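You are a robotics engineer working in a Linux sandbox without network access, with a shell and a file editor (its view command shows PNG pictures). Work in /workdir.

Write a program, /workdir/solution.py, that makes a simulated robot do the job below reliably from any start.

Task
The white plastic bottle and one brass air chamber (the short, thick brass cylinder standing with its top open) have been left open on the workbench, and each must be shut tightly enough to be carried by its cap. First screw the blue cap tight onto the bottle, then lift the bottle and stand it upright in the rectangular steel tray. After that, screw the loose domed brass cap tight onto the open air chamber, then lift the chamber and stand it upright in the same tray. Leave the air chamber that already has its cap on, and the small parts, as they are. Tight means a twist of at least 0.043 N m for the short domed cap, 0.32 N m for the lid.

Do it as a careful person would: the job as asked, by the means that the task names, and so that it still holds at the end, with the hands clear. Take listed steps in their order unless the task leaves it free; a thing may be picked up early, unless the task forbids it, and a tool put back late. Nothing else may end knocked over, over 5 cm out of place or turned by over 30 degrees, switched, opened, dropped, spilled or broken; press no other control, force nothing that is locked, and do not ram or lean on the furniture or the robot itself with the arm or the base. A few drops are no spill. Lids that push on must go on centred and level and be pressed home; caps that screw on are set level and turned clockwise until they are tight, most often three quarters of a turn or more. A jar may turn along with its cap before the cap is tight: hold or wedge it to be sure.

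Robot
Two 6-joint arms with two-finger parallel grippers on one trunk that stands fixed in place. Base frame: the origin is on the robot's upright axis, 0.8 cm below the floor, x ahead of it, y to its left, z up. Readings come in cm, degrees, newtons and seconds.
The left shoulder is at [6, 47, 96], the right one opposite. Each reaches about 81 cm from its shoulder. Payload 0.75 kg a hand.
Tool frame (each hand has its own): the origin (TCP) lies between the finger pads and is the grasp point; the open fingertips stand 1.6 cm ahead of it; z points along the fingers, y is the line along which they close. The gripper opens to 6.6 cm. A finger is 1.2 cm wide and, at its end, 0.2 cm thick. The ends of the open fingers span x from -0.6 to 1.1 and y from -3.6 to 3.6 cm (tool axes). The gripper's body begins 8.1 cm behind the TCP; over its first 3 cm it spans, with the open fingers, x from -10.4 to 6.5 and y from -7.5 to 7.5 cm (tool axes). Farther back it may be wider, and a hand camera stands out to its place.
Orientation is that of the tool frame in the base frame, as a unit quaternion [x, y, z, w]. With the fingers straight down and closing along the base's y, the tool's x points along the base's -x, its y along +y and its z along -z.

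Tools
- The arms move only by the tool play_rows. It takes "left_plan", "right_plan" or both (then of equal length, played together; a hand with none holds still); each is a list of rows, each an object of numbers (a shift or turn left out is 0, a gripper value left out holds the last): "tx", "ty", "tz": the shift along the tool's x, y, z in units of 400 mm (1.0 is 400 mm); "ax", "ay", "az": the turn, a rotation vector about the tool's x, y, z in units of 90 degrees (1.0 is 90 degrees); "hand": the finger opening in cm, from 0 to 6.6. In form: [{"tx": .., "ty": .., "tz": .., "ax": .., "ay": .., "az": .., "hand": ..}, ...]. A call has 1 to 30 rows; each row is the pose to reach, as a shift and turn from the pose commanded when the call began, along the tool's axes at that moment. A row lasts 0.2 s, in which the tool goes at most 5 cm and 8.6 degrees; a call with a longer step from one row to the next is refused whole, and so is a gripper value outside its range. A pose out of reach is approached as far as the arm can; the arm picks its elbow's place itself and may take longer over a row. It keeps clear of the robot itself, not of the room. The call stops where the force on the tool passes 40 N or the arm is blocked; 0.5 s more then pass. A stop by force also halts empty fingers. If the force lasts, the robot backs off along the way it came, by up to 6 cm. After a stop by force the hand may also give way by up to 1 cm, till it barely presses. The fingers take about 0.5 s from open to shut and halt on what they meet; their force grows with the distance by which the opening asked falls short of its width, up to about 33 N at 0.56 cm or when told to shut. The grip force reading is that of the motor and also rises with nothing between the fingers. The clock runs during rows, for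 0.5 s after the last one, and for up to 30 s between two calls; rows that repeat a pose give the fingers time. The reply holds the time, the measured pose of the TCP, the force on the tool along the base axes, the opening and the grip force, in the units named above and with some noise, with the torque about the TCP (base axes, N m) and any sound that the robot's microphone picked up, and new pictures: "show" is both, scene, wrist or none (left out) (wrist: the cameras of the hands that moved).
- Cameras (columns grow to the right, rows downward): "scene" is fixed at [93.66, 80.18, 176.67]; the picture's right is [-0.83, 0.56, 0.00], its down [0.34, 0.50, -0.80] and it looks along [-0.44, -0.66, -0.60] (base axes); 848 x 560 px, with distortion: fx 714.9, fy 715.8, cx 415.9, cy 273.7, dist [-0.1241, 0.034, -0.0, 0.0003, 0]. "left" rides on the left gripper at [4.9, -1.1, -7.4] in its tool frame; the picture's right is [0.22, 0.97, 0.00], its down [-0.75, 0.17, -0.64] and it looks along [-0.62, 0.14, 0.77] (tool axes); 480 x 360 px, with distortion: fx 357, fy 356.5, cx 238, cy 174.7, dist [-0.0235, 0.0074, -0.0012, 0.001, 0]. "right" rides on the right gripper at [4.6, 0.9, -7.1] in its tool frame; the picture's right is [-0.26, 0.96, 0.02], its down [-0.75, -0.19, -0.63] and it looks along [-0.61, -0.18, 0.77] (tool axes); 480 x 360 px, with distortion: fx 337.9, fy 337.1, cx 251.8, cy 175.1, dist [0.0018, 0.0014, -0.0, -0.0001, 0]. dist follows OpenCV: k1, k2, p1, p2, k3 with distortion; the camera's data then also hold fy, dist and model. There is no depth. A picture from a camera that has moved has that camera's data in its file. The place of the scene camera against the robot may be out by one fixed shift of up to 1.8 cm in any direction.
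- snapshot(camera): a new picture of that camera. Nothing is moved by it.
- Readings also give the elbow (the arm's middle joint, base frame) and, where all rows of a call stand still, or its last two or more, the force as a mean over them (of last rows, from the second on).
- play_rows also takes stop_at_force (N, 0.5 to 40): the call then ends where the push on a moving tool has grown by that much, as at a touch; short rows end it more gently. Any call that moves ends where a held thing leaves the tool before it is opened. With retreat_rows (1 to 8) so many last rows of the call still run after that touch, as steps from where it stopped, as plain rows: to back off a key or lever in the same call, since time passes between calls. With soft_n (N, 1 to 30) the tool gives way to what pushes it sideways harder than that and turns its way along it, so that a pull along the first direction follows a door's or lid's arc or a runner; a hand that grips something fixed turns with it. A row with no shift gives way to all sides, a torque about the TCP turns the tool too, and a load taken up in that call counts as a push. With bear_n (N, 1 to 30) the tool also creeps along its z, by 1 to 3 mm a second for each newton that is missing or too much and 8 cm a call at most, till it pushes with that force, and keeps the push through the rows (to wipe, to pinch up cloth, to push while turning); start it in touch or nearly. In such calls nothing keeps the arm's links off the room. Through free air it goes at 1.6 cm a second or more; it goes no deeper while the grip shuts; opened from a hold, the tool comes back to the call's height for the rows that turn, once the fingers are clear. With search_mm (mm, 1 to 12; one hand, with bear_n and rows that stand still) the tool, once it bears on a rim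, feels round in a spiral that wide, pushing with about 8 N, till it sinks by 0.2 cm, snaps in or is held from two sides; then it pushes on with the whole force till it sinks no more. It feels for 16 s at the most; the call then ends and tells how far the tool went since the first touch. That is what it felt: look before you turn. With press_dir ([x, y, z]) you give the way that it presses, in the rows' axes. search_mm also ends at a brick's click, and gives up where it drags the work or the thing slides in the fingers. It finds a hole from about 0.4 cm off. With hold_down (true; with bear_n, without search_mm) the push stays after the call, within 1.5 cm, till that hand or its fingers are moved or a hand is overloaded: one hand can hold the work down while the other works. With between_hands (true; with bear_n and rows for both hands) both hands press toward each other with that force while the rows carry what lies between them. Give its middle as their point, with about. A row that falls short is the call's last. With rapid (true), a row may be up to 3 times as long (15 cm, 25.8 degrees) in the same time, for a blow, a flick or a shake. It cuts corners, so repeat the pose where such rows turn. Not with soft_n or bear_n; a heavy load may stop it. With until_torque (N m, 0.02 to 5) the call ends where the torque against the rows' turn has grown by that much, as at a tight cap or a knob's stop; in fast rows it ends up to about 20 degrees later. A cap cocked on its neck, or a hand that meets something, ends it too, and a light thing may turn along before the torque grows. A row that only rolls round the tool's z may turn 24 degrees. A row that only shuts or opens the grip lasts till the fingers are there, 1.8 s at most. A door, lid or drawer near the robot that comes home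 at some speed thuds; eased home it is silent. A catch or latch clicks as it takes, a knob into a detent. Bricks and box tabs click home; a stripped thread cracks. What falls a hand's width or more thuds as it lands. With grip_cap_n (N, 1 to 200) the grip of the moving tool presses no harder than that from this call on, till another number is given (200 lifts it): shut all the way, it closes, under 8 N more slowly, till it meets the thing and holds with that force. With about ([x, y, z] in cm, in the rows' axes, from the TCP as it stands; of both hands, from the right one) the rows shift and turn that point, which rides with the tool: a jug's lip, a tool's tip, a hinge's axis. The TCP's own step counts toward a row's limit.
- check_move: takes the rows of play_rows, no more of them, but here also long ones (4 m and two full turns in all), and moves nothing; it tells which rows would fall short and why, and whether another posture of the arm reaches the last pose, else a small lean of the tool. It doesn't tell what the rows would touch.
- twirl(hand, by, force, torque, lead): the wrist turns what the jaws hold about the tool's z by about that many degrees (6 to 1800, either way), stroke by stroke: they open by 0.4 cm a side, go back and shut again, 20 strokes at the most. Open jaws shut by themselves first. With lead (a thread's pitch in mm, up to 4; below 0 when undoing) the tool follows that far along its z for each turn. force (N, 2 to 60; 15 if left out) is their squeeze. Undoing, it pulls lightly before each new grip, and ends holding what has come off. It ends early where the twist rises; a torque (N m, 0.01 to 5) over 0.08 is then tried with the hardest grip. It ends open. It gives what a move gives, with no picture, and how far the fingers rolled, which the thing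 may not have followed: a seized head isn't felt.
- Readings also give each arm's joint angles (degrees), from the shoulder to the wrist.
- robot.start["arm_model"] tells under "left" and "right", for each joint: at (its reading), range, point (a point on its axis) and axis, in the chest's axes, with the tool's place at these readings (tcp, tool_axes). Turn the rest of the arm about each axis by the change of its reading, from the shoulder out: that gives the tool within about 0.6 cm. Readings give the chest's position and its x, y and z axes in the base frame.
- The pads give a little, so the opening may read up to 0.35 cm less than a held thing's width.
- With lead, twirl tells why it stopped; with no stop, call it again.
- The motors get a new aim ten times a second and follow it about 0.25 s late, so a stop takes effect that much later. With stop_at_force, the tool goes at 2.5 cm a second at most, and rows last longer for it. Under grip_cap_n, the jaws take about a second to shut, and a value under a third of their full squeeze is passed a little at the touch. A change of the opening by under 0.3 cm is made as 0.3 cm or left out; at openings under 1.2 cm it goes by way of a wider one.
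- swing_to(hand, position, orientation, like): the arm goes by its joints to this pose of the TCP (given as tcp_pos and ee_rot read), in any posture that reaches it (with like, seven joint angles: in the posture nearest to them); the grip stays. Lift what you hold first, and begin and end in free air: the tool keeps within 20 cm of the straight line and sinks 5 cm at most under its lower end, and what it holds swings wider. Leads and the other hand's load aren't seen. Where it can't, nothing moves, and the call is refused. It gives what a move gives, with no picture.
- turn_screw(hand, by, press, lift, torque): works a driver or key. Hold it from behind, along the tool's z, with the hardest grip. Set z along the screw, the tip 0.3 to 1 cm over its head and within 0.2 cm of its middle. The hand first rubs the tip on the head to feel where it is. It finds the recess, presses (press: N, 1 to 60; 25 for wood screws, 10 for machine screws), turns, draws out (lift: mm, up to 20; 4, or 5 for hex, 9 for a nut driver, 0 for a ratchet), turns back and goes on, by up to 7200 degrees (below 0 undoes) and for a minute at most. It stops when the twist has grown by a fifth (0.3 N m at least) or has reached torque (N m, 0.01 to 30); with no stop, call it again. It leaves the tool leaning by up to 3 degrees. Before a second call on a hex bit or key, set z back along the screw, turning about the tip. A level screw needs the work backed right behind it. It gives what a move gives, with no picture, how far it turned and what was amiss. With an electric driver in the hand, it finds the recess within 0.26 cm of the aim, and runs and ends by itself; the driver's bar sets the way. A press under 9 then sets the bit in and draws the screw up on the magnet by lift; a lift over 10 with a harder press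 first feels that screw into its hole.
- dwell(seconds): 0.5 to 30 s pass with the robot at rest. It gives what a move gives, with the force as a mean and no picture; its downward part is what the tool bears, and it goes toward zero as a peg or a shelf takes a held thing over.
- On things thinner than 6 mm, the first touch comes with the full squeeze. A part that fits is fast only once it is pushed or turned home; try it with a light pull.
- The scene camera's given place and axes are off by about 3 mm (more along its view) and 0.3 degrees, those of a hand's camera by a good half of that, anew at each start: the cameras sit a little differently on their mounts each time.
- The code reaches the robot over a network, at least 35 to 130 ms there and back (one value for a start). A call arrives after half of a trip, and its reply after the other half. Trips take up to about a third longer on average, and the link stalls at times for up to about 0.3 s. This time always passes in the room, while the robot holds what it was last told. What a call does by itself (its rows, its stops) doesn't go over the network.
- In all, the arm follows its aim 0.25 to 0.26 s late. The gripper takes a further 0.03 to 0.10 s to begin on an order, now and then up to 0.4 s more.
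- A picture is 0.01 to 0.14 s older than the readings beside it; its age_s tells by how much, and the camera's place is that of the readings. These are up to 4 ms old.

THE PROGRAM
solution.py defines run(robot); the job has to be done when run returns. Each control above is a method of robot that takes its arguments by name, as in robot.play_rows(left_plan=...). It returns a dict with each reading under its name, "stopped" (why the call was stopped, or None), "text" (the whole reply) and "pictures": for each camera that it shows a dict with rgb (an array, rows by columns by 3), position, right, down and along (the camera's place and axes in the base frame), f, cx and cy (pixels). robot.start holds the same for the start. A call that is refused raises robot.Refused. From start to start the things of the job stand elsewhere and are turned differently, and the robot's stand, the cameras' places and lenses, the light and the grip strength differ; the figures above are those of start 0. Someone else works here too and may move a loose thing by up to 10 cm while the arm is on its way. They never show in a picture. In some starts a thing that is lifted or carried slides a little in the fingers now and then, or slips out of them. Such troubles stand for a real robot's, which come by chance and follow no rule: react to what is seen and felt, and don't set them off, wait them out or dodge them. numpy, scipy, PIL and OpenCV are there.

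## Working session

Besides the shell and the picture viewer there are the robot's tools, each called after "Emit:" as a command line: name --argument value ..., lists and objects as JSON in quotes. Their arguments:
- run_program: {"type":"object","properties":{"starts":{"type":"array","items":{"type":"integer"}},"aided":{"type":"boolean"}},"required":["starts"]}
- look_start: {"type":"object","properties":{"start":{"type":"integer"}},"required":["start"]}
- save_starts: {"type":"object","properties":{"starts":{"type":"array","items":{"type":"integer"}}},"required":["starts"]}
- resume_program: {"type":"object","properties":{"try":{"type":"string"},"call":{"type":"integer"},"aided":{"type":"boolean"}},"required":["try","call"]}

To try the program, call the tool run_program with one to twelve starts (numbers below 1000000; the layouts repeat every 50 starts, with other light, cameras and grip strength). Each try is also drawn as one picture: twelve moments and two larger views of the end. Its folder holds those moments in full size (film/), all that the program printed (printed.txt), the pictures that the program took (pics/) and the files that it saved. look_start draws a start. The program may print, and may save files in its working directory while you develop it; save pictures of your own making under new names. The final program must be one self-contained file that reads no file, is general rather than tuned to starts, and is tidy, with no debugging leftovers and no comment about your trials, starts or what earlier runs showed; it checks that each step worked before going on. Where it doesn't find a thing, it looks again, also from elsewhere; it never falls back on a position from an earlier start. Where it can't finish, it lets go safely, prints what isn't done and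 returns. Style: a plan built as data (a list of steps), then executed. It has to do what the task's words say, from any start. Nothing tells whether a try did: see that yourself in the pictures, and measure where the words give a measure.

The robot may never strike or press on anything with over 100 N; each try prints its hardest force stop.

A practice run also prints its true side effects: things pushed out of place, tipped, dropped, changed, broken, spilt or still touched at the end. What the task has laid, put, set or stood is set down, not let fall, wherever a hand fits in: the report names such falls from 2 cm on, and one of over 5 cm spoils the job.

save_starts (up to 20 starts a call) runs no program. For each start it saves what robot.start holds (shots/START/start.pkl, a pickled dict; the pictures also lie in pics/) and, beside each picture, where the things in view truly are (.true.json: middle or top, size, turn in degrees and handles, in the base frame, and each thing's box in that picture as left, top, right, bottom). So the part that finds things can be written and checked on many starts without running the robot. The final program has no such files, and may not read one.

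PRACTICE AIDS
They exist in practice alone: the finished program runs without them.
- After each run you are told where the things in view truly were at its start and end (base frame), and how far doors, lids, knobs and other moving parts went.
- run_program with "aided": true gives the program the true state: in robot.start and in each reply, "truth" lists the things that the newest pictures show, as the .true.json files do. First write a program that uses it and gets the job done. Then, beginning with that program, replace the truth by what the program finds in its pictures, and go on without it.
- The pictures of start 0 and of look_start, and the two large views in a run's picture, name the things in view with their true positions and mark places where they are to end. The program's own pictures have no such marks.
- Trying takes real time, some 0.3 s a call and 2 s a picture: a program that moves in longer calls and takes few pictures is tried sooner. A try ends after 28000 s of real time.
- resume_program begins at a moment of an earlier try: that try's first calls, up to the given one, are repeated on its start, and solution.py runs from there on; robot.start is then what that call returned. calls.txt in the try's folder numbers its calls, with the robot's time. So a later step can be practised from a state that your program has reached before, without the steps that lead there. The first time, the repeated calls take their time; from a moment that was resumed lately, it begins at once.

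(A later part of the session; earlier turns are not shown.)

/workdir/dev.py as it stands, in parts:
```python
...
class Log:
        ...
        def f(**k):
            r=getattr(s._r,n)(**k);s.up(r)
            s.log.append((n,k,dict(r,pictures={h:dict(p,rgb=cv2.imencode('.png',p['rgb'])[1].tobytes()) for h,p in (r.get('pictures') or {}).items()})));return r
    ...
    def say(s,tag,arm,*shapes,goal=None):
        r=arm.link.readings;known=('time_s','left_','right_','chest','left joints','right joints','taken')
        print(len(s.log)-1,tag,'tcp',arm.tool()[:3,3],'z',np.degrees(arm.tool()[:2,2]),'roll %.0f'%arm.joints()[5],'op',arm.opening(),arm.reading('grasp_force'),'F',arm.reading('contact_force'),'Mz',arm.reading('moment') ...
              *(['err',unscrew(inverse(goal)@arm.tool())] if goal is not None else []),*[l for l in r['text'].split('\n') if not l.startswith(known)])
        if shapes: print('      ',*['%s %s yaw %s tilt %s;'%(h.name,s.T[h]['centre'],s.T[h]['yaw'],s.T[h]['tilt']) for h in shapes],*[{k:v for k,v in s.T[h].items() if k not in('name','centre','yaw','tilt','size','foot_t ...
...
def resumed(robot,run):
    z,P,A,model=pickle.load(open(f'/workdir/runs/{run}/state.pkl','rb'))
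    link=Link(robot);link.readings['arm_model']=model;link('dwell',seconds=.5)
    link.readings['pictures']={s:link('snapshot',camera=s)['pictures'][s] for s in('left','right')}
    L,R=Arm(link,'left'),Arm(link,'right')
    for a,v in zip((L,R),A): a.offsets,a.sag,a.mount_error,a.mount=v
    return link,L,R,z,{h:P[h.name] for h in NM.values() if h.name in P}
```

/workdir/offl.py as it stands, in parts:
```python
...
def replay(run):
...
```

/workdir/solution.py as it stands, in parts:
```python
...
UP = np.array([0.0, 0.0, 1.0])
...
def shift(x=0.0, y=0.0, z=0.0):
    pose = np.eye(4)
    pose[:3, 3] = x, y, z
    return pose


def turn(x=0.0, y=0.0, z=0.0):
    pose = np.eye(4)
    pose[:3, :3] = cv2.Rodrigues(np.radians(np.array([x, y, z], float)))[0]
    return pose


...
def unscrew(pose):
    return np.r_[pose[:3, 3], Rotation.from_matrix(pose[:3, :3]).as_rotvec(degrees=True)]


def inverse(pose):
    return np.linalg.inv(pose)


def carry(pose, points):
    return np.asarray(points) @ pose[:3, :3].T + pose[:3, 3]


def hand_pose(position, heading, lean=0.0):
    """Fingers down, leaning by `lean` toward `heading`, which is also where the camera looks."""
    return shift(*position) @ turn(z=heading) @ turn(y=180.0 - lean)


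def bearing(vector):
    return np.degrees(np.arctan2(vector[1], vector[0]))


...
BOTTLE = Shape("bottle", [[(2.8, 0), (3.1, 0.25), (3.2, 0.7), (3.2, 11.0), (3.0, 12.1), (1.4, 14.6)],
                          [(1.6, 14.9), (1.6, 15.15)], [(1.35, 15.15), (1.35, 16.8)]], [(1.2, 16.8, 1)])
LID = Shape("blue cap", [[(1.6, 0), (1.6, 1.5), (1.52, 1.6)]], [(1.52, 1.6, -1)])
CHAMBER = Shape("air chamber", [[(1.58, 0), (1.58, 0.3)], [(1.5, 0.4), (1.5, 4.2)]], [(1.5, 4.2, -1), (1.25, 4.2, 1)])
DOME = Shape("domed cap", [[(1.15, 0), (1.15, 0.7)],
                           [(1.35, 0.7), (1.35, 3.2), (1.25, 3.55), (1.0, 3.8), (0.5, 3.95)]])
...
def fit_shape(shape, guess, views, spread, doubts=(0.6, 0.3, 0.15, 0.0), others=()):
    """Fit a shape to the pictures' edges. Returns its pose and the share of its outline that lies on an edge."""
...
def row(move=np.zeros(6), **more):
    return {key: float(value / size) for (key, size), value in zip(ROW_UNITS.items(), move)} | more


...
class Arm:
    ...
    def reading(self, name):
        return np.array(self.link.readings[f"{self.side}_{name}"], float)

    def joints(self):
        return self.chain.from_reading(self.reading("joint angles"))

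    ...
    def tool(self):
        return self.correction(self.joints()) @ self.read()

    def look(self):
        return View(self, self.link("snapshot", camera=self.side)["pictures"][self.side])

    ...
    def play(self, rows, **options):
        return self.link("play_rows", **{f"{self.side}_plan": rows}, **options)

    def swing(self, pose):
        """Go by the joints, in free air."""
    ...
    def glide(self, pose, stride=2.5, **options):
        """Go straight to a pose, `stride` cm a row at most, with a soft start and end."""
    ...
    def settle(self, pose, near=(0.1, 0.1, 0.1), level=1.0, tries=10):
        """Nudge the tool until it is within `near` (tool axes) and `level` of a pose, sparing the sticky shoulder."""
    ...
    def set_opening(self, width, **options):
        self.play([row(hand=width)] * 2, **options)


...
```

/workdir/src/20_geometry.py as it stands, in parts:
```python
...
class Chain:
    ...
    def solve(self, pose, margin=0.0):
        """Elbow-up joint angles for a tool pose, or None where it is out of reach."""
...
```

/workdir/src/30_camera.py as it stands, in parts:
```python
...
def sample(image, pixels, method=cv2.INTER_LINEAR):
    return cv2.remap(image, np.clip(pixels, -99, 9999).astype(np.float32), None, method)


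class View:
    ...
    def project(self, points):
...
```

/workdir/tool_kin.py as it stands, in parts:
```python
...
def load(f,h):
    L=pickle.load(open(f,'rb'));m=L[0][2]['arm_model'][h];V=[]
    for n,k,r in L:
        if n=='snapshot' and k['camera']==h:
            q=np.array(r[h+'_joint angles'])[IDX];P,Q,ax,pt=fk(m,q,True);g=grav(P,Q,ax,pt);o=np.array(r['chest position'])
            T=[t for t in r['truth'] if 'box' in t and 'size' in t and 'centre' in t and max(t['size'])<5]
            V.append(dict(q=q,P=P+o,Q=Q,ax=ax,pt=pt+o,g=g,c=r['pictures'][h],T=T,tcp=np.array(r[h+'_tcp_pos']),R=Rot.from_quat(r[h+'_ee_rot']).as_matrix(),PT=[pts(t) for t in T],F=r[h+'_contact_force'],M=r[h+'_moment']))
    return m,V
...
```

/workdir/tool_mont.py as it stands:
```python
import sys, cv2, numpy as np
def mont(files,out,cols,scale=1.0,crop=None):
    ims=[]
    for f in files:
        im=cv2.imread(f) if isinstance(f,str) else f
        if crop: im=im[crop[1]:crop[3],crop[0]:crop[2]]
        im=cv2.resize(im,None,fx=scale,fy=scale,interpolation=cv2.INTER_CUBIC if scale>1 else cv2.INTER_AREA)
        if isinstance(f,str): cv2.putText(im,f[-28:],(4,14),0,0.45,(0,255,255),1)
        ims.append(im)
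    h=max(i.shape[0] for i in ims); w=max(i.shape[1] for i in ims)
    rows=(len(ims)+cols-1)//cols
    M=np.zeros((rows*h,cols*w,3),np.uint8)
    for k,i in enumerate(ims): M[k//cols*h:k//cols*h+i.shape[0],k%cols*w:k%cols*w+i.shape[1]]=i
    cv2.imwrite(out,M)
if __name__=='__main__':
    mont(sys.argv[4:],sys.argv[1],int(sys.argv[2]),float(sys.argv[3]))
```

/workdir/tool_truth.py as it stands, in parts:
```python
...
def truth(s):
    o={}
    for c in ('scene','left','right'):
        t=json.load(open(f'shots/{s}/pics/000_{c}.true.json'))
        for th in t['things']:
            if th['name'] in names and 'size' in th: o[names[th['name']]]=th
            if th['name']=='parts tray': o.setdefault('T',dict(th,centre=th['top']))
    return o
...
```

Emit:
resume_program --try "007_start3" --call 111 --aided true

```text
start 3: the program ran to its end; ended at 146 s after 18 calls; force stops 0; side effects: concentrate is still touched; concentrate/cap is still touched; picture: runs/008_start3/film.png
truly, at the start (base frame, cm): bottle of cleaning concentrate middle [36.8, -3.6, 96.1], turned 26.0 degrees; parts tray top [40.5, -18.9, 88.1], turned 108.0 degrees; air chamber middle [47.8, 27.3, 89.8], turned -85.0 degrees; lid middle [38.5, 13.2, 88.5], turned -85.0 degrees; steel parts tray middle [40.5, -18.9, 88.8], turned 108.0 degrees; short domed cap middle [40.3, 28.4, 89.6], turned -85.0 degrees; threaded pipe nipple middle [55.3, 14.4, 88.3], turned -72.0 degrees; threaded pipe nipple middle [55.9, 13.2, 88.3], turned -72.0 degrees; threaded pipe nipple middle [56.6, 12.1, 88.3], turned -72.0 degrees; threaded pipe nipple middle [57.0, 10.8, 88.3], turned -76.0 degrees; threaded pipe nipple middle [57.2, 9.5, 88.3], turned -76.0 degrees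; threaded pipe nipple middle [57.9, 8.3, 88.3], turned -75.0 degrees; threaded pipe nipple middle [58.2, 7.0, 88.3], turned -75.0 degrees; threaded pipe nipple middle [58.5, 5.8, 88.3], turned -75.0 degrees; threaded pipe nipple middle [59.3, 16.4, 88.3], turned -68.0 degrees; threaded pipe nipple middle [59.3, 4.7, 88.3], turned -75.0 degrees
truly, at the end (base frame, cm): bottle of cleaning concentrate middle [34.5, 13.8, 96.1], turned 34.0 degrees; parts tray top [40.5, -18.9, 88.1], turned 108.0 degrees; air chamber middle [47.8, 27.3, 89.8], turned -85.0 degrees; lid middle [34.5, 13.7, 104.1], turned 4.0 degrees; short domed cap middle [40.3, 28.4, 89.6], turned -85.0 degrees; threaded pipe nipple middle [55.3, 14.4, 88.3], turned -72.0 degrees; threaded pipe nipple middle [55.9, 13.2, 88.3], turned -72.0 degrees; threaded pipe nipple middle [56.6, 12.1, 88.3], turned -72.0 degrees; threaded pipe nipple middle [57.0, 10.8, 88.3], turned -76.0 degrees; threaded pipe nipple middle [57.2, 9.5, 88.3], turned -76.0 degrees; threaded pipe nipple middle [57.9, 8.3, 88.3], turned -75.0 degrees; threaded pipe nipple middle [58.2, 7.0, 88.3], turned -75.0 degrees; threaded pipe nipple middle [59.3, 16.4, 88.3], turned -68.0 degrees; threaded pipe nipple middle [58.5, 5.8, 88.3], turned -75.0 degrees; threaded pipe nipple middle [60.2, 15.1, 88.3], turned -76.0 degrees; threaded pipe nipple middle [60.7, 13.9, 88.3], turned -76.0 degrees
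truly, parts that move: parts scale tare button slides from 0 (shut) to 2 (open) mm: -0 at the start, -0 to -0 on the way, -0 at the end; cleaner timer turns from 0 (shut) to 270 (open) degrees: 0 at the start, 0 to 0 on the way, 0 at the end
[34.6, 13.8, 96.1] yaw 36.0 tilt 0;  
     M L [-0.18 -0.13  0.06] R [-0.31  0.06  0.06] t 134.4
8 grip tcp [ 33.99  14.15 104.76] z [ 0.94 -0.95] roll -88 op 2.99 33.1 F [-0.9  0.5 -0.6] Mz 0.03
       blue cap [34.4, 13.9, 104.2] yaw 121.0 tilt 0; bottle [34.4, 13.9, 96.1] yaw 36.0 tilt 0;  
     M L [-0.33 -0.05  0.03] R [-0.31 -0.04  0.08] t 135.8
10 turn tcp [ 34.08  14.11 104.66] z [ 1.5  -1.48] roll -29 op 2.99 33.2 F [10.9 -9.1 18.2] Mz 0.02
       blue cap [34.5, 13.8, 104.1] yaw 61.0 tilt 0; bottle [34.5, 13.8, 96.1] yaw 36.0 tilt 0;  
     M L [0.16 0.48 0.02] R [-0.26  0.06 -0.06] t 138.6
12 turn tcp [ 34.07  14.09 104.56] z [ 1.48 -1.89] roll 28 op 2.99 33.4 F [-7.6  9.  -2.8] Mz -0.08
       blue cap [34.5, 13.7, 104.1] yaw 5.0 tilt 1; bottle [34.5, 13.8, 96.1] yaw 35.0 tilt 1;  
     M L [-0.43 -0.34 -0.08] R [-0.32  0.21 -0.01] t 142.1
time_s: 142.1
left_tcp_pos: [34.01, 13.69, 104.99]
left_ee_rot: [0.615, 0.787, -0.045, 0.023]
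left_contact_force: [-7.6, 9.0, -2.8]
left_moment: [-0.43, -0.34, -0.08]
left_opening: 2.99
left_grasp_force: 33.4
left_joint angles: [47.8, 12.4, 0.0, 76.0, 4.6, 88.1, -28.2]
left_elbow: [14.19, 37.9, 123.99]
right_tcp_pos: [34.54, 13.27, 98.46]
right_ee_rot: [-0.392, 0.604, 0.365, 0.59]
right_contact_force: [0.0, 2.4, 0.1]
right_moment: [-0.32, 0.21, -0.01]
right_opening: 5.95
right_grasp_force: 32.0
right_joint angles: [64.7, 35.9, 0.0, 89.9, 0.0, -33.7, -1.3]
right_elbow: [15.58, -26.72, 116.8]
left joints allow a turn about the tool's z of: [140.0, -200.0]
chest position: [0.0, 0.0, 96.01]
chest axes: [[1.0, 0.0, 0.0], [0.0, 1.0, 0.0], [0.0, 0.0, 1.0]]
stopped in row 10 (left hand): the torque grew by the amount asked; the commanded pose is now the measured one
14 more tcp [ 34.07  14.09 104.56] z [ 1.47 -1.89] roll 28 op 2.99 32.8 F [-6.6  7.6 -1.5] Mz 0.1
       blue cap [34.5, 13.7, 104.1] yaw 5.0 tilt 1; bottle [34.5, 13.8, 96.1] yaw 35.0 tilt 1;  
     M L [-0.43 -0.41  0.1 ] R [ 0.12 -0.08 -0.12] t 143.3
16 more tcp [ 34.06  14.09 104.56] z [ 1.47 -2.05] roll 29 op 2.99 32.9 F [-6.2  7.7 -2.1] Mz -0.04
       blue cap [34.5, 13.7, 104.1] yaw 4.0 tilt 1; bottle [34.5, 13.8, 96.1] yaw 35.0 tilt 1;  
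     M L [-0.45 -0.29 -0.04] R [ 0.3  -0.12 -0.04] t 144.6
18 more tcp [ 34.04  14.1  104.56] z [ 1.36 -1.97] roll 29 op 2.99 32.7 F [-7.6  7.3 -2.5] Mz 0.02
       blue cap [34.5, 13.7, 104.1] yaw 4.0 tilt 1; bottle [34.5, 13.8, 96.1] yaw 34.0 tilt 1;  
     M L [-0.42 -0.29  0.02] R [ 0.3  -0.09 -0.04] t 145.8
```

```bash
cd /workdir && tail -22 runs/008_start3/calls.txt | tr '\n' ';'; head -8 runs/008_start3/printed.txt; ls runs/008_start3/pics
```

```text
108 126.0 s snapshot;109 127.3 s play_rows;110 127.4 s snapshot;111 128.7 s play_rows;112 129.8 s dwell;113 129.9 s snapshot;114 130.1 s snapshot;115 131.3 s play_rows;116 134.4 s play_rows;117 134.6 s snapshot;118 135.8 s play_rows;119 136.0 s snapshot;120 138.6 s play_rows;121 138.8 s snapshot;122 142.1 s play_rows;123 142.2 s snapshot;124 143.3 s play_rows;125 143.4 s snapshot;126 144.6 s play_rows;127 144.7 s snapshot;128 145.8 s play_rows;129 146.0 s snapshot;4 open tcp [ 34.01  14.2  104.83] z [ 1.   -0.92] roll 151 op 4.25 0.0 F [ 5.7 -6.3  8.4] Mz -0.01
6 back tcp [ 33.98  14.2  104.74] z [ 0.89 -0.84] roll -88 op 4.25 0.2 F [-5.   5.2 -3.6] Mz 0.06
       blue cap [34.6, 13.8, 104.2] yaw 121.0 tilt 0; bottle [34.6, 13.8, 96.1] yaw 36.0 tilt 0;  
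     M L [-0.18 -0.13  0.06] R [-0.31  0.06  0.06] t 134.4
8 grip tcp [ 33.99  14.15 104.76] z [ 0.94 -0.95] roll -88 op 2.99 33.1 F [-0.9  0.5 -0.6] Mz 0.03
       blue cap [34.4, 13.9, 104.2] yaw 121.0 tilt 0; bottle [34.4, 13.9, 96.1] yaw 36.0 tilt 0;  
     M L [-0.33 -0.05  0.03] R [-0.31 -0.04  0.08] t 135.8
10 turn tcp [ 34.08  14.11 104.66] z [ 1.5  -1.48] roll -29 op 2.99 33.2 F [10.9 -9.1 18.2] Mz 0.02
134_left.json
134_left.png
135_right.json
135_right.png
139_left.json
139_left.png
141_left.json
141_left.png
144_left.json
144_left.png
146_left.json
146_left.png
148_left.json
148_left.png
150_left.json
150_left.png
152_left.json
152_left.png
```

```bash
cd /workdir && cat > e5.py <<'EOF'
def main(robot):
    link,L,R,z,P=resumed(robot,'007_start3');say=robot.say
    def mm(c): print(c,'roll %.1f'%L.joints()[5],'Mz',L.reading('moment')[2],'R',R.reading('moment')[2],'yaw',robot.T[LID]['yaw'],robot.T[BOTTLE]['yaw'],[l for l in link.readings['text'].split('\n') if 'ound' in l or 'stop' in l] or '')
    L.play([row([0,0,0,0,0,4*k]) for k in range(1,11)]);L.look();mm(0)
    c=0
    for i in range(30):
        d=1.5 if i<22 else 4;c+=d
        L.play([row([0,0,0,0,0,d])],show='wrist' if i%2 else 'none');mm(c)
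EOF
cat src/*.py dev.py e5.py > solution.py
```

```text
(no output)
```

Emit:
resume_program --try "008_start3" --call 120 --aided true

```text
start 3: the program ran to its end; ended at 168 s after 35 calls; force stops 0; side effects: concentrate is still touched; concentrate/cap is still touched; picture: runs/009_start3/film.png
truly, at the start (base frame, cm): bottle of cleaning concentrate middle [36.8, -3.6, 96.1], turned 26.0 degrees; parts tray top [40.5, -18.9, 88.1], turned 108.0 degrees; air chamber middle [47.8, 27.3, 89.8], turned -85.0 degrees; lid middle [38.5, 13.2, 88.5], turned -85.0 degrees; steel parts tray middle [40.5, -18.9, 88.8], turned 108.0 degrees; short domed cap middle [40.3, 28.4, 89.6], turned -85.0 degrees; threaded pipe nipple middle [55.3, 14.4, 88.3], turned -72.0 degrees; threaded pipe nipple middle [55.9, 13.2, 88.3], turned -72.0 degrees; threaded pipe nipple middle [56.6, 12.1, 88.3], turned -72.0 degrees; threaded pipe nipple middle [57.0, 10.8, 88.3], turned -76.0 degrees; threaded pipe nipple middle [57.2, 9.5, 88.3], turned -76.0 degrees; threaded pipe nipple middle [57.9, 8.3, 88.3], turned -75.0 degrees; threaded pipe nipple middle [58.2, 7.0, 88.3], turned -75.0 degrees; threaded pipe nipple middle [58.5, 5.8, 88.3], turned -75.0 degrees; threaded pipe nipple middle [59.3, 16.4, 88.3], turned -68.0 degrees; threaded pipe nipple middle [59.3, 4.7, 88.3], turned -75.0 degrees
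truly, at the end (base frame, cm): bottle of cleaning concentrate middle [34.5, 13.5, 96.1], turned 30.0 degrees; parts tray top [40.5, -18.9, 88.1], turned 108.0 degrees; air chamber middle [47.8, 27.3, 89.8], turned -85.0 degrees; lid middle [34.5, 13.4, 104.0], turned -5.0 degrees; short domed cap middle [40.3, 28.4, 89.6], turned -85.0 degrees; threaded pipe nipple middle [55.3, 14.4, 88.3], turned -72.0 degrees; threaded pipe nipple middle [55.9, 13.2, 88.3], turned -72.0 degrees; threaded pipe nipple middle [56.6, 12.1, 88.3], turned -72.0 degrees; threaded pipe nipple middle [57.0, 10.8, 88.3], turned -76.0 degrees; threaded pipe nipple middle [57.2, 9.5, 88.3], turned -76.0 degrees; threaded pipe nipple middle [57.9, 8.3, 88.3], turned -75.0 degrees; threaded pipe nipple middle [58.2, 7.0, 88.3], turned -75.0 degrees; threaded pipe nipple middle [59.3, 16.4, 88.3], turned -68.0 degrees; threaded pipe nipple middle [58.5, 5.8, 88.3], turned -75.0 degrees; threaded pipe nipple middle [60.2, 15.1, 88.3], turned -76.0 degrees; threaded pipe nipple middle [60.7, 13.9, 88.3], turned -76.0 degrees
0 roll 10.2 Mz 0.24 R -0.25 yaw 22.0 36.0 
1.5 roll 11.5 Mz 0.25 R -0.21 yaw 20.0 36.0 
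3.0 roll 13.0 Mz 0.33 R -0.25 yaw 19.0 36.0 
4.5 roll 14.3 Mz 0.31 R -0.31 yaw 18.0 36.0 
6.0 roll 15.4 Mz 0.37 R -0.31 yaw 16.0 36.0 
7.5 roll 17.1 Mz 0.38 R -0.39 yaw 15.0 36.0 
9.0 roll 18.5 Mz 0.47 R -0.38 yaw 13.0 36.0 
10.5 roll 19.8 Mz 0.47 R -0.44 yaw 12.0 36.0 
12.0 roll 21.0 Mz 0.5 R -0.43 yaw 11.0 36.0 
13.5 roll 22.6 Mz 0.53 R -0.46 yaw 9.0 35.0 
15.0 roll 23.9 Mz 0.54 R -0.44 yaw 8.0 35.0 
16.5 roll 25.4 Mz 0.61 R -0.54 yaw 7.0 35.0 
18.0 roll 26.8 Mz 0.63 R -0.52 yaw 5.0 35.0 
19.5 roll 28.2 Mz 0.62 R -0.53 yaw 4.0 35.0 
21.0 roll 29.6 Mz 0.63 R -0.56 yaw 3.0 34.0 
22.5 roll 31.1 Mz 0.65 R -0.56 yaw 1.0 34.0 
24.0 roll 32.6 Mz 0.64 R -0.58 yaw 0.0 34.0 
25.5 roll 34.1 Mz 0.62 R -0.56 yaw -2.0 34.0 
27.0 roll 35.5 Mz 0.65 R -0.55 yaw -3.0 33.0 
28.5 roll 37.4 Mz 0.63 R -0.58 yaw -5.0 31.0 
30.0 roll 38.7 Mz 0.74 R -0.57 yaw -5.0 31.0 
31.5 roll 40.4 Mz 0.67 R -0.56 yaw -5.0 31.0 
33.0 roll 41.9 Mz 0.66 R -0.52 yaw -5.0 31.0 
37.0 roll 46.3 Mz 0.42 R -0.3 yaw -5.0 31.0 
41.0 roll 50.6 Mz 0.56 R -0.44 yaw -5.0 31.0 
45.0 roll 54.3 Mz 0.6 R -0.47 yaw -5.0 31.0 
49.0 roll 57.9 Mz 0.64 R -0.59 yaw -5.0 31.0 
53.0 roll 61.5 Mz 0.83 R -0.67 yaw -5.0 31.0 
57.0 roll 67.1 Mz 0.35 R -0.31 yaw -5.0 31.0 
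61.0 roll 70.5 Mz 0.52 R -0.55 yaw -5.0 31.0 
65.0 roll 73.5 Mz 0.79 R -0.61 yaw -5.0 31.0
```

```bash
cd /workdir && sed -n 48,56p runs/007_start3/calls.txt | tr '\n' ';' && cat > e6.py <<'EOF'
def main(robot):
    link,L,R,z,P=resumed(robot,'007_start3');say=robot.say
    def mm(c): print(c,'roll %.1f'%L.joints()[5],L.tool()[:3,3],np.degrees(L.tool()[:2,2]),'F',L.reading('contact_force'),'Mz',L.reading('moment')[2],*[(robot.T[h]['centre'],robot.T[h]['yaw'],robot.T[h]['tilt']) for h in(DOME,CHAMBER)],[l for l in link.readings['text'].split('\n') if 'ound' in l or 'stop' in l] or '')
    D=P[DOME][:3,3];hd=bearing(D-L.chain.shoulder)
    L.swing(hand_pose(D+UP*22,hd)@shift(x=3));L.glide(hand_pose(D+UP*8,hd)@shift(x=1.5));v=L.look()
    p,s=fit_shape(DOME,P[DOME],[v],[.5,.5,.2,.3,.3,0]);print('dome',unscrew(inverse(P[DOME])@p),s);D=p[:3,3]
    c,s=fit_shape(CHAMBER,P[CHAMBER],[v],[.5,.5,.2,.3,.3,0],others=[(DOME,p)]);print('chamber',unscrew(inverse(P[CHAMBER])@c),s)
    g=hand_pose(D+UP*3.2,hd)
    L.glide(shift(z=2.8)@g,1);L.settle(shift(z=2.8)@g,(.15,.15,.3));L.glide(g,.5);L.settle(g);say('at',L,DOME,goal=g);v=L.look()
    p,s=fit_shape(DOME,p,[v],[.5,.5,.2,.3,.3,0]);print('in tool',unscrew(inverse(v.tool)@p@turn(z=hd)@turn(y=180)),s)
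    L.set_opening(0);v=L.look();say('grip',L,DOME)
    p,s=fit_shape(DOME,p,[v],[.5,.5,.2,.3,.3,0]);print('in tool',unscrew(inverse(v.tool)@p@turn(z=hd)@turn(y=180)),s);held=inverse(v.tool)@p
    L.glide(shift(z=8)@g);v=L.look();say('up',L,DOME)
    p,s=fit_shape(DOME,v.tool@held,[v],[.5,.5,.2,2,2,0]);print('in tool',unscrew(inverse(v.tool)@p@turn(z=hd)@turn(y=180)),s);held=inverse(v.tool)@p
    W=P[CHAMBER][:3,3];hd=bearing(W-L.chain.shoulder)+150;p=P[CHAMBER]
    for dx,up in((3,10),(0,12),(0,9)):
        g=hand_pose(W+UP*up,hd)@shift(x=dx);L.glide(g);v=L.look()
        p,s=fit_shape(CHAMBER,p,[v],[.5,.5,.2,.2,.2,0],others=[(DOME,v.tool@held)]);print('mouth',carry(p,4.2*UP),np.degrees(p[:2,2]),s)
    M=carry(p,4.2*UP);g=hand_pose(M+UP*.4,hd)@shift(*-held[:3,3])
    L.glide(g,.7);L.settle(g,(.06,.06,.2));L.look();say('over',L,DOME,CHAMBER,goal=g)
    L.play([row()]*5,bear_n=5,show='wrist');mm('bear')
    for i in range(10):
        L.play([row([0,0,0,0,0,6*k]) for k in range(1,6)],bear_n=5 if i<3 else 20,show='wrist');mm(i)
EOF
cat src/*.py dev.py e6.py > solution.py
```

```text
48 54.2 s snapshot;49 55.9 s swing_to;50 57.0 s dwell;51 57.1 s snapshot;52 58.9 s swing_to;53 71.1 s swing_to;54 73.4 s swing_to;55 75.3 s swing_to;56 76.1 s play_rows;
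```

Emit:
resume_program --try "007_start3" --call 52 --aided true

```text
start 3: the program ran to its end; ended at 109 s after 39 calls; force stops 0; side effects: chamber is still touched; dome is still touched; picture: runs/010_start3/film.png
truly, at the start (base frame, cm): bottle of cleaning concentrate middle [36.8, -3.6, 96.1], turned 26.0 degrees; parts tray top [40.5, -18.9, 88.1], turned 108.0 degrees; air chamber middle [47.8, 27.3, 89.8], turned -85.0 degrees; lid middle [38.5, 13.2, 88.5], turned -85.0 degrees; steel parts tray middle [40.5, -18.9, 88.8], turned 108.0 degrees; short domed cap middle [40.3, 28.4, 89.6], turned -85.0 degrees; threaded pipe nipple middle [55.3, 14.4, 88.3], turned -72.0 degrees; threaded pipe nipple middle [55.9, 13.2, 88.3], turned -72.0 degrees; threaded pipe nipple middle [56.6, 12.1, 88.3], turned -72.0 degrees; threaded pipe nipple middle [57.0, 10.8, 88.3], turned -76.0 degrees; threaded pipe nipple middle [57.2, 9.5, 88.3], turned -76.0 degrees; threaded pipe nipple middle [57.9, 8.3, 88.3], turned -75.0 degrees; threaded pipe nipple middle [58.2, 7.0, 88.3], turned -75.0 degrees; threaded pipe nipple middle [58.5, 5.8, 88.3], turned -75.0 degrees; threaded pipe nipple middle [59.3, 16.4, 88.3], turned -68.0 degrees; threaded pipe nipple middle [59.3, 4.7, 88.3], turned -75.0 degrees
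truly, at the end (base frame, cm): bottle of cleaning concentrate middle [36.8, -3.6, 96.1], turned 26.0 degrees; parts tray top [40.5, -18.9, 88.1], turned 108.0 degrees; air chamber middle [48.5, 26.3, 89.8], turned -137.0 degrees; short domed cap middle [48.5, 26.3, 93.8], turned 115.0 degrees; threaded pipe nipple middle [55.3, 14.4, 88.3], turned -72.0 degrees; threaded pipe nipple middle [59.3, 16.4, 88.3], turned -68.0 degrees; threaded pipe nipple middle [55.9, 13.2, 88.3], turned -72.0 degrees; lid middle [38.5, 13.2, 88.5], turned -85.0 degrees; threaded pipe nipple middle [60.2, 15.1, 88.3], turned -76.0 degrees; threaded pipe nipple middle [56.6, 12.1, 88.3], turned -72.0 degrees; threaded pipe nipple middle [60.7, 13.9, 88.3], turned -76.0 degrees; threaded pipe nipple middle [57.0, 10.8, 88.3], turned -76.0 degrees; burner nozzle middle [66.2, 21.0, 89.3], turned -81.0 degrees; threaded pipe nipple middle [61.0, 12.7, 88.3], turned -76.0 degrees; burner nozzle middle [65.2, 17.7, 89.3], turned -93.0 degrees; threaded pipe nipple middle [57.2, 9.5, 88.3], turned -76.0 degrees
truly, parts that move: parts scale tare button slides from 0 (shut) to 2 (open) mm: -0 at the start, -0 to -0 on the way, -0 at the end; cleaner timer turns from 0 (shut) to 270 (open) degrees: 0 at the start, 0 to 0 on the way, 0 at the end
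0.09 -0.04 -0.04  0.12 -0.14]
       domed cap [40.3, 28.4, 89.6] yaw -85.0 tilt 0; 
in tool [ 0.07 -0.11  3.27  0.55  0.63  0.19] 0.8666666666666667
16 grip tcp [39.83 28.61 90.86] z [-0.05  0.2 ] roll 0 op 2.58 33.4 F [-10.6   5.1  -0.2] Mz 0.04
       domed cap [40.3, 28.4, 89.7] yaw -85.0 tilt 0; 
in tool [ 0.14 -0.1   3.19  1.01  0.62  0.13] 0.6914893617021277
18 up tcp [39.66 28.67 98.85] z [-0.01 -0.27] roll 1 op 2.58 33.2 F [ -0.2   0.2 -10.5] Mz 0.02
       domed cap [40.0, 28.4, 97.7] yaw -86.0 tilt 0; 
in tool [ 0.14 -0.15  3.22  2.2   1.42  0.13] 0.7216494845360825
mouth [47.44 27.46 91.75] [-0.  0.] 0.0
mouth [47.53 27.43 91.89] [-0.08  0.27] 0.7727272727272727
mouth [47.54 27.4  91.85] [-0.11  0.52] 0.7989690721649485
28 over tcp [47.31 27.44 95.37] z [-0.12  0.19] roll -150 op 2.58 32.9 F [-17.6   7.7  -5.1] Mz 0.11 err [-0.02  0.02  0.11  0.01 -0.23  0.08]
       domed cap [47.7, 27.3, 94.2] yaw 68.0 tilt 1; air chamber [47.8, 27.3, 89.8] yaw -85.0 tilt 0;  
bear roll -149.5 [47.71 27.29 94.98] [ 0.82 -0.22] F [12.2 -4.1 18.9] Mz 0.0 ([48.1, 27.1, 93.9], 67.0, 1) ([48.0, 27.2, 89.8], -85.0, 1) 
0 roll -119.6 [47.64 27.24 94.97] [ 0.77 -0.34] F [ 9.7 -4.2 11.7] Mz 0.01 ([48.0, 27.1, 93.9], 37.0, 1) ([48.0, 27.2, 89.8], -86.0, 1) 
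1 roll -89.4 [47.74 27.31 94.91] [ 1.08 -0.27] F [ 0.2  0.5 10.6] Mz -0.01 ([48.2, 27.2, 93.8], 7.0, 0) ([48.2, 27.2, 89.8], -90.0, 0) 
2 roll -59.7 [47.7  27.32 94.9 ] [ 1.06 -0.17] F [-7.8  4.7  4.6] Mz 0.06 ([48.2, 27.2, 93.8], -23.0, 0) ([48.2, 27.2, 89.8], -90.0, 0) 
3 roll -29.4 [47.87 27.31 94.52] [ 2.03 -0.49] F [ 5.8 -1.  23.7] Mz -0.01 ([48.3, 27.1, 93.8], -57.0, 1) ([48.2, 27.2, 89.8], -90.0, 1) 
4 roll 0.5 [47.86 27.26 94.19] [ 2.36 -0.68] F [ 2.2  0.6 23.1] Mz -0.1 ([48.2, 27.1, 93.8], -91.0, 0) ([48.2, 27.1, 89.8], -90.0, 0) 
5 roll 30.6 [47.86 27.13 93.88] [ 2.62 -1.02] F [ 2.5  0.3 25.4] Mz -0.06 ([48.2, 27.1, 93.8], -124.0, 1) ([48.2, 27.1, 89.8], -91.0, 1) 
6 roll 60.6 [47.83 27.07 93.44] [ 2.37 -1.03] F [-1.1  2.6 21.3] Mz -0.03 ([48.2, 27.1, 93.8], -155.0, 0) ([48.2, 27.1, 89.8], -91.0, 0) 
7 roll 90.4 [47.85 26.75 93.3 ] [ 2.54 -1.48] F [ 0.3 -1.3 23.5] Mz 0.01 ([48.4, 26.8, 93.8], 175.0, 0) ([48.4, 26.8, 89.8], -104.0, 0) 
8 roll 120.2 [47.77 26.48 93.25] [ 2.74 -1.57] F [-4.7 -0.6 22.7] Mz 0.04 ([48.4, 26.4, 93.8], 145.0, 0) ([48.4, 26.4, 89.8], -123.0, 0) 
9 roll 149.9 [47.79 26.51 93.23] [ 2.77 -1.58] F [-0.1 -1.3 29.3] Mz 0.12 ([48.5, 26.3, 93.8], 115.0, 0) ([48.5, 26.3, 89.8], -137.0, 0)
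```

```bash
cd /workdir
cat tool_truth.py; python3 - <<'EOF'
from tool_truth import *
T=truth(3)
for t in (T if isinstance(T,list) else T.values()):
    if 'nipple' not in t['name']: print(t)
EOF
```

```text
import json,pickle,numpy as np
names={'bottle of cleaning concentrate':'B','air chamber':'C','lid':'L','short domed cap':'D','steel parts tray':'T'}
def truth(s):
    o={}
    for c in ('scene','left','right'):
        t=json.load(open(f'shots/{s}/pics/000_{c}.true.json'))
        for th in t['things']:
            if th['name'] in names and 'size' in th: o[names[th['name']]]=th
            if th['name']=='parts tray': o.setdefault('T',dict(th,centre=th['top']))
    return o
def start(s): return pickle.load(open(f'shots/{s}/start.pkl','rb'))
{'name': 'bottle of cleaning concentrate', 'centre': [36.8, -3.6, 96.1], 'size': [6.4, 6.4, 16.8], 'yaw': 26.0, 'tilt': 0, 'foot_top_z': [87.7, 104.5], 'box': [295, 85, 392, 226]}
{'name': 'steel parts tray', 'centre': [40.5, -18.9, 88.8], 'size': [17.0, 11.5, 2.2], 'yaw': 108.0, 'tilt': 0, 'foot_top_z': [87.7, 89.9], 'box': [106, 102, 281, 239]}
{'name': 'air chamber', 'centre': [47.8, 27.3, 89.8], 'size': [3.0, 3.0, 4.2], 'yaw': -85.0, 'tilt': 0, 'foot_top_z': [87.7, 91.9]}
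{'name': 'lid', 'centre': [38.5, 13.2, 88.5], 'size': [3.2, 3.2, 1.6], 'yaw': -85.0, 'tilt': 0, 'foot_top_z': [87.7, 89.3]}
{'name': 'short domed cap', 'centre': [40.3, 28.4, 89.6], 'size': [2.7, 2.7, 4.0], 'yaw': -85.0, 'tilt': 0, 'foot_top_z': [87.7, 91.6]}
```

View /workdir/runs/009_start3/film.png

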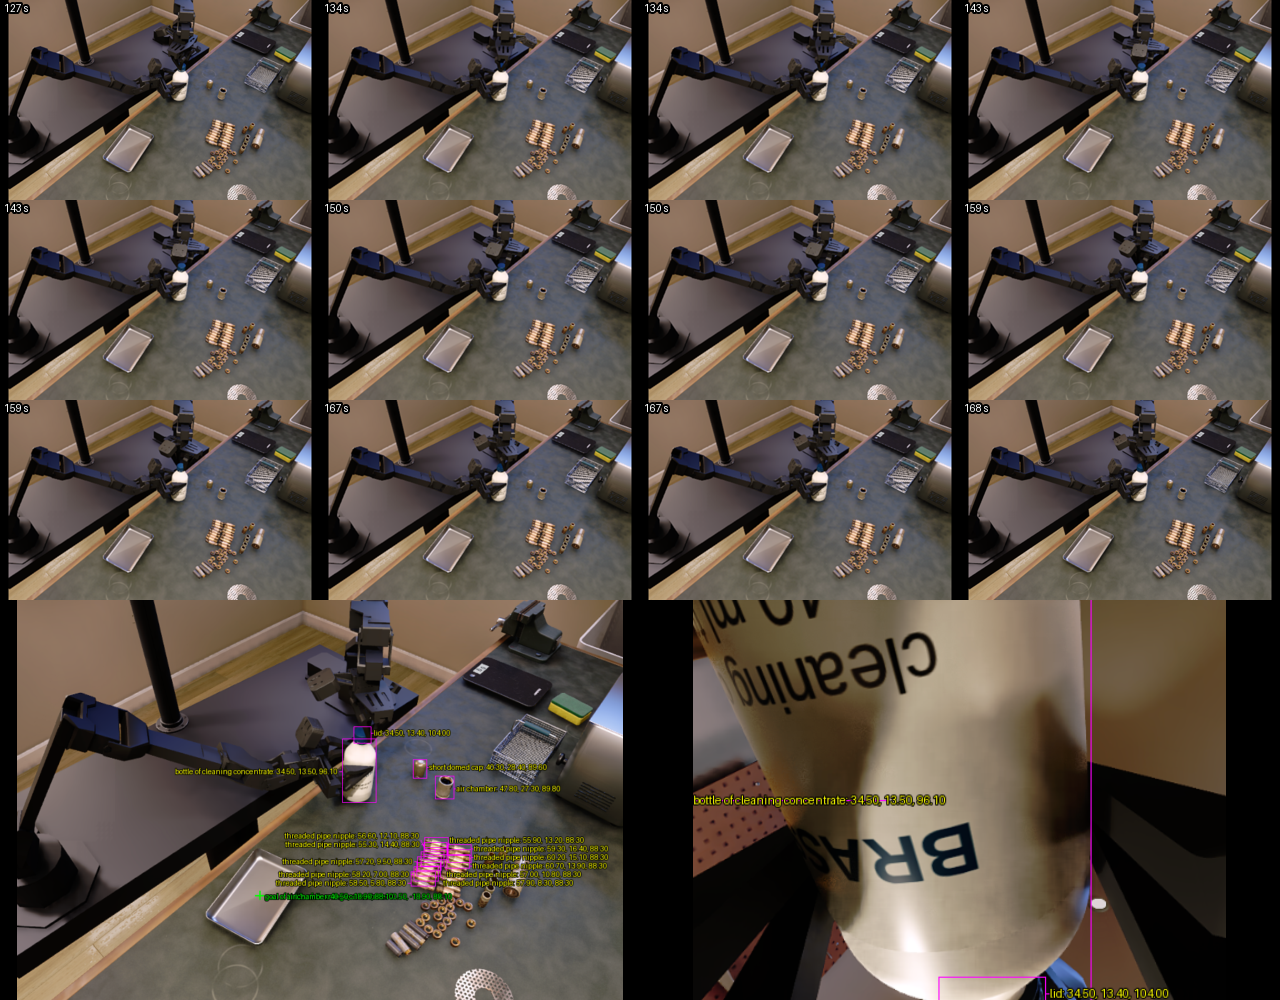

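```bash
cd /workdir && python3 - <<'EOF'
from tool_truth import *
import cv2,glob,collections
ims=[];other=collections.Counter()
for s in range(36):
    T=truth(s)
    im=np.full((210,330,3),255,np.uint8);f=lambda p:(int(165-3*p[1]),int(240-3*p[0]))
    for sh,r in(((6,47),46),((6,47),57),((6,-47),57)): cv2.circle(im,f(sh),3*r,(220,220,220))
    for c in ('scene','left','right'):
        for th in json.load(open(f'shots/{s}/pics/000_{c}.true.json'))['things']:
            if th['name'] not in names and th['name']!='parts tray':
                other[th['name']]+=1
                p=th.get('centre') or th.get('top');cv2.circle(im,f(p),2,(0,0,0),-1)
    for k,col,r in(('B',(120,120,120),3.2),('L',(255,0,0),1.6),('C',(0,0,255),1.5),('D',(0,160,200),1.35)):
        if k in T: cv2.circle(im,f(T[k]['centre']),int(3*r),col,-1)
    if 'T' in T:
        c=T['T']['centre'];b=cv2.boxPoints(((c[0],c[1]),(17,11.5),T['T']['yaw']));cv2.polylines(im,[np.array([f(p) for p in b])],True,(0,150,0))
    for x in(20,30,40,50,60): cv2.putText(im,str(x),(0,f((x,0))[1]+3),0,.3,(0,0,0))
    cv2.putText(im,str(s),(300,15),0,.5,(0,0,0));cv2.rectangle(im,(0,0),(329,209),(0,0,0));ims.append(im)
cv2.imwrite('v/lay.png',np.vstack([np.hstack(ims[i:i+4]) for i in range(0,36,4)]))
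print(other)
EOF
```

```text
Counter({'threaded pipe nipple': 738, 'knurled ring nut': 51, 'clamp ram': 42, 'clamp lever': 39, 'hand pump': 33, 'lid of the wax tin': 33, 'tin of wax': 33, 'sealing pad': 27, 'vent button': 24, 'gauge needle': 18, 'short burner tube': 12, 'burner tube': 12, 'parts scale tare button': 6, 'wire basket': 6, 'parts scale': 6, 'brass wire wheel': 3, 'brass tube brush': 3, 'burner nozzle': 3})
```

View /workdir/v/lay.png

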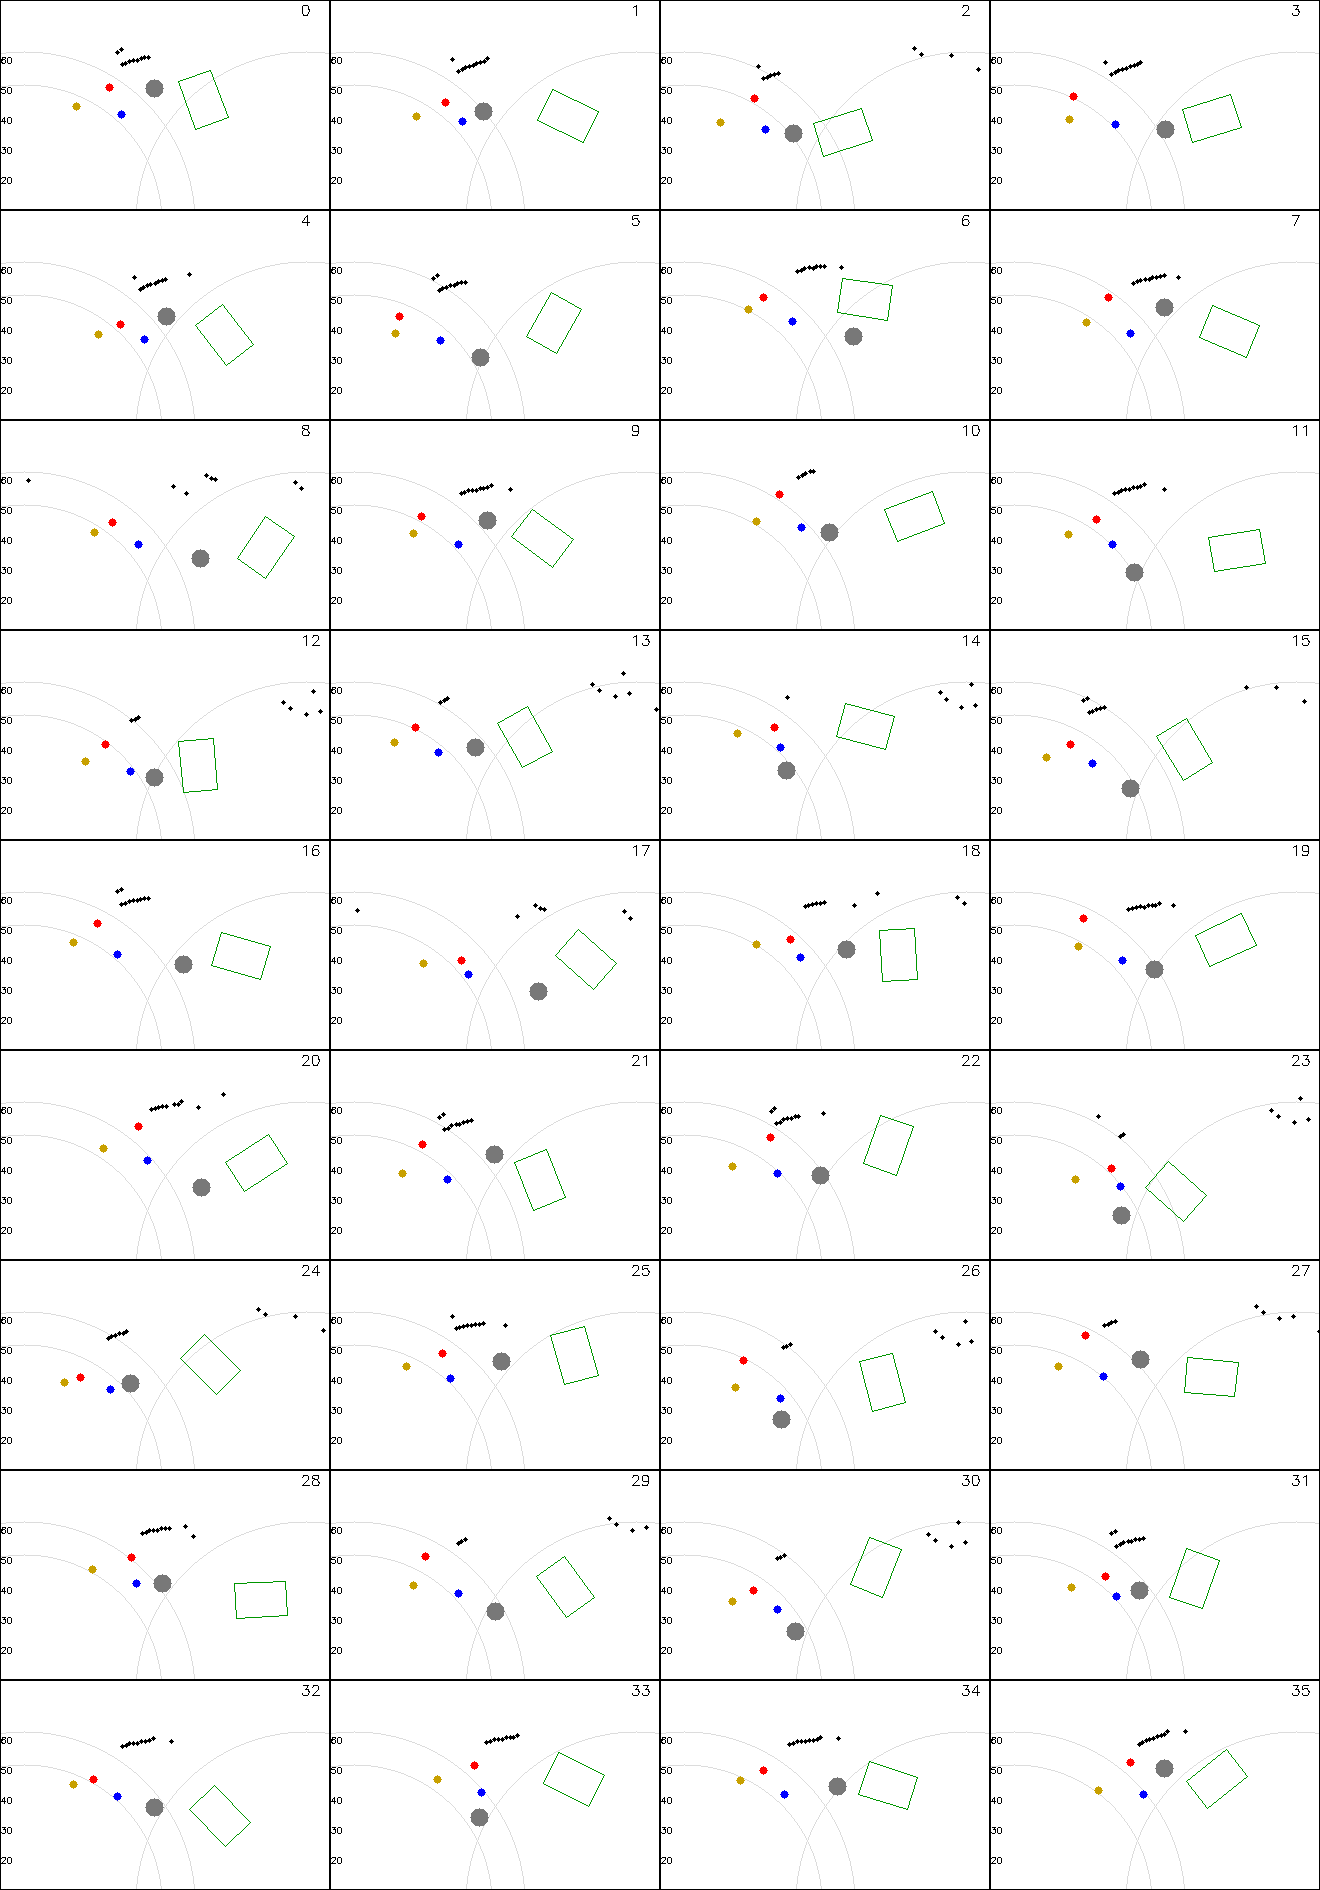

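```bash
cd /workdir && export OMP_NUM_THREADS=1 OPENBLAS_NUM_THREADS=1 && cat t_sl.py t_cal.py && cat > t_cov.py <<'EOF'
from offl import *
L,arms,V=replay('007_start3')
def cov(S,h):
    X,Y=np.meshgrid(np.arange(70,10,-1.),np.arange(60,-60,-1.),indexing='ij');n=0
    for v,sg in((V[0],0),(V[1],0)):
        a=v.arm;sg=1 if a.side=='left' else -1
        for x,y,z,hd,lean in S:
            p=hand_pose((x,y*sg,88+z),hd*sg,lean)
            if a.chain.solve(shift(z=1.5)@p,1) is None: print('no',x,y,z,hd,lean)
            v.pose=p@a.mount
            n=n+sample(v.clear,v.project(np.dstack([X,Y,0*X+88+h])),0)
    im=cv2.applyColorMap(np.clip(n*36,0,255).astype(np.uint8),cv2.COLORMAP_TURBO);im=cv2.resize(im,None,fx=4,fy=4,interpolation=0)
    cv2.rectangle(im,(4*15,4*10),(4*105,4*50),(255,255,255));cv2.rectangle(im,(4*45,4*20),(4*75,4*45),(255,255,255));return im
A=[(20,32,28,0,0),(18,14,28,-5,0),(30,30,25,-60,0),(36,14,24,35,0),(44,33,24,-115,0),(30,22,28,-20,25),(26,10,24,5,20),(42,22,23,-25,10)]
B=[(16,32,28,-5,0),(12,10,28,-10,0),(26,36,28,-70,0),(28,12,26,55,0),(44,33,24,-115,0),(28,22,32,-45,20),(26,8,26,5,15),(42,22,24,-25,10)]
cv2.imwrite('v/cov.png',np.vstack([np.hstack([cov(S,h) for h in(0,11)]) for S in(A,B)]))
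EOF
python3 t_cov.py
```

```text
from offl import *
ims=[]
for run in sys.argv[1:]:
    z,V,T=pickle.load(open(f'runs/{run}/cal.pkl','rb'));V=V[:20]
    g=np.stack(np.meshgrid(np.arange(15,72,.15),np.arange(-40,45,.15),indexing='ij'),-1)
    for h in (1.6,4.2,9):
        P=np.dstack([g,np.full(g.shape[:2],z+h)]).astype(np.float32);S=[]
        for v in V:
            u=v.project(P);m=sample(v.clear,u,cv2.INTER_NEAREST)>0;s=sample(v.smooth,u)
            if m.sum()<100:continue
            s=s/np.median(s[m],0)*80;s[~m]=np.nan;S.append(s)
        S=np.sort(S,0);n=(~np.isnan(S)).sum(0)
        ims.append(np.nan_to_num(np.take_along_axis(S,(n//2)[None],0)[0]).clip(0,255).astype(np.uint8)[::-1,::-1,::-1])
mont(ims,'v/a.png',3)
from offl import *
for run in sys.argv[1:]:
    L,arms,V=replay(run);t=time.time()
    z=calibrate(list(arms.values()),V)
    print(run,'z',z,tr(L)['lid']['foot_top_z'][0],'t',time.time()-t)
    for a in arms.values():print(a.offsets,a.sag,a.mount_error)
    M=match_features(V);e,P,s=triangulate(V,M);ok=abs(e)<1
    print(len(e),ok.mean(),np.median(abs(e)),'on bench',np.sum(ok&(abs(P[:,2]-z)<.2)))
    #pl=np.array([unscrew(inverse(v.arm.correction(v.joints)@v.read)@v.tool) for v in V]);print('play',pl.std(0),abs(pl).max(0))
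    #print([int(np.sum(ok&((M[0]==i)|(M[1]==i)))) for i in range(len(V))])
    pickle.dump((z,V,tr(L)),open(f'runs/{run}/cal.pkl','wb'))
```

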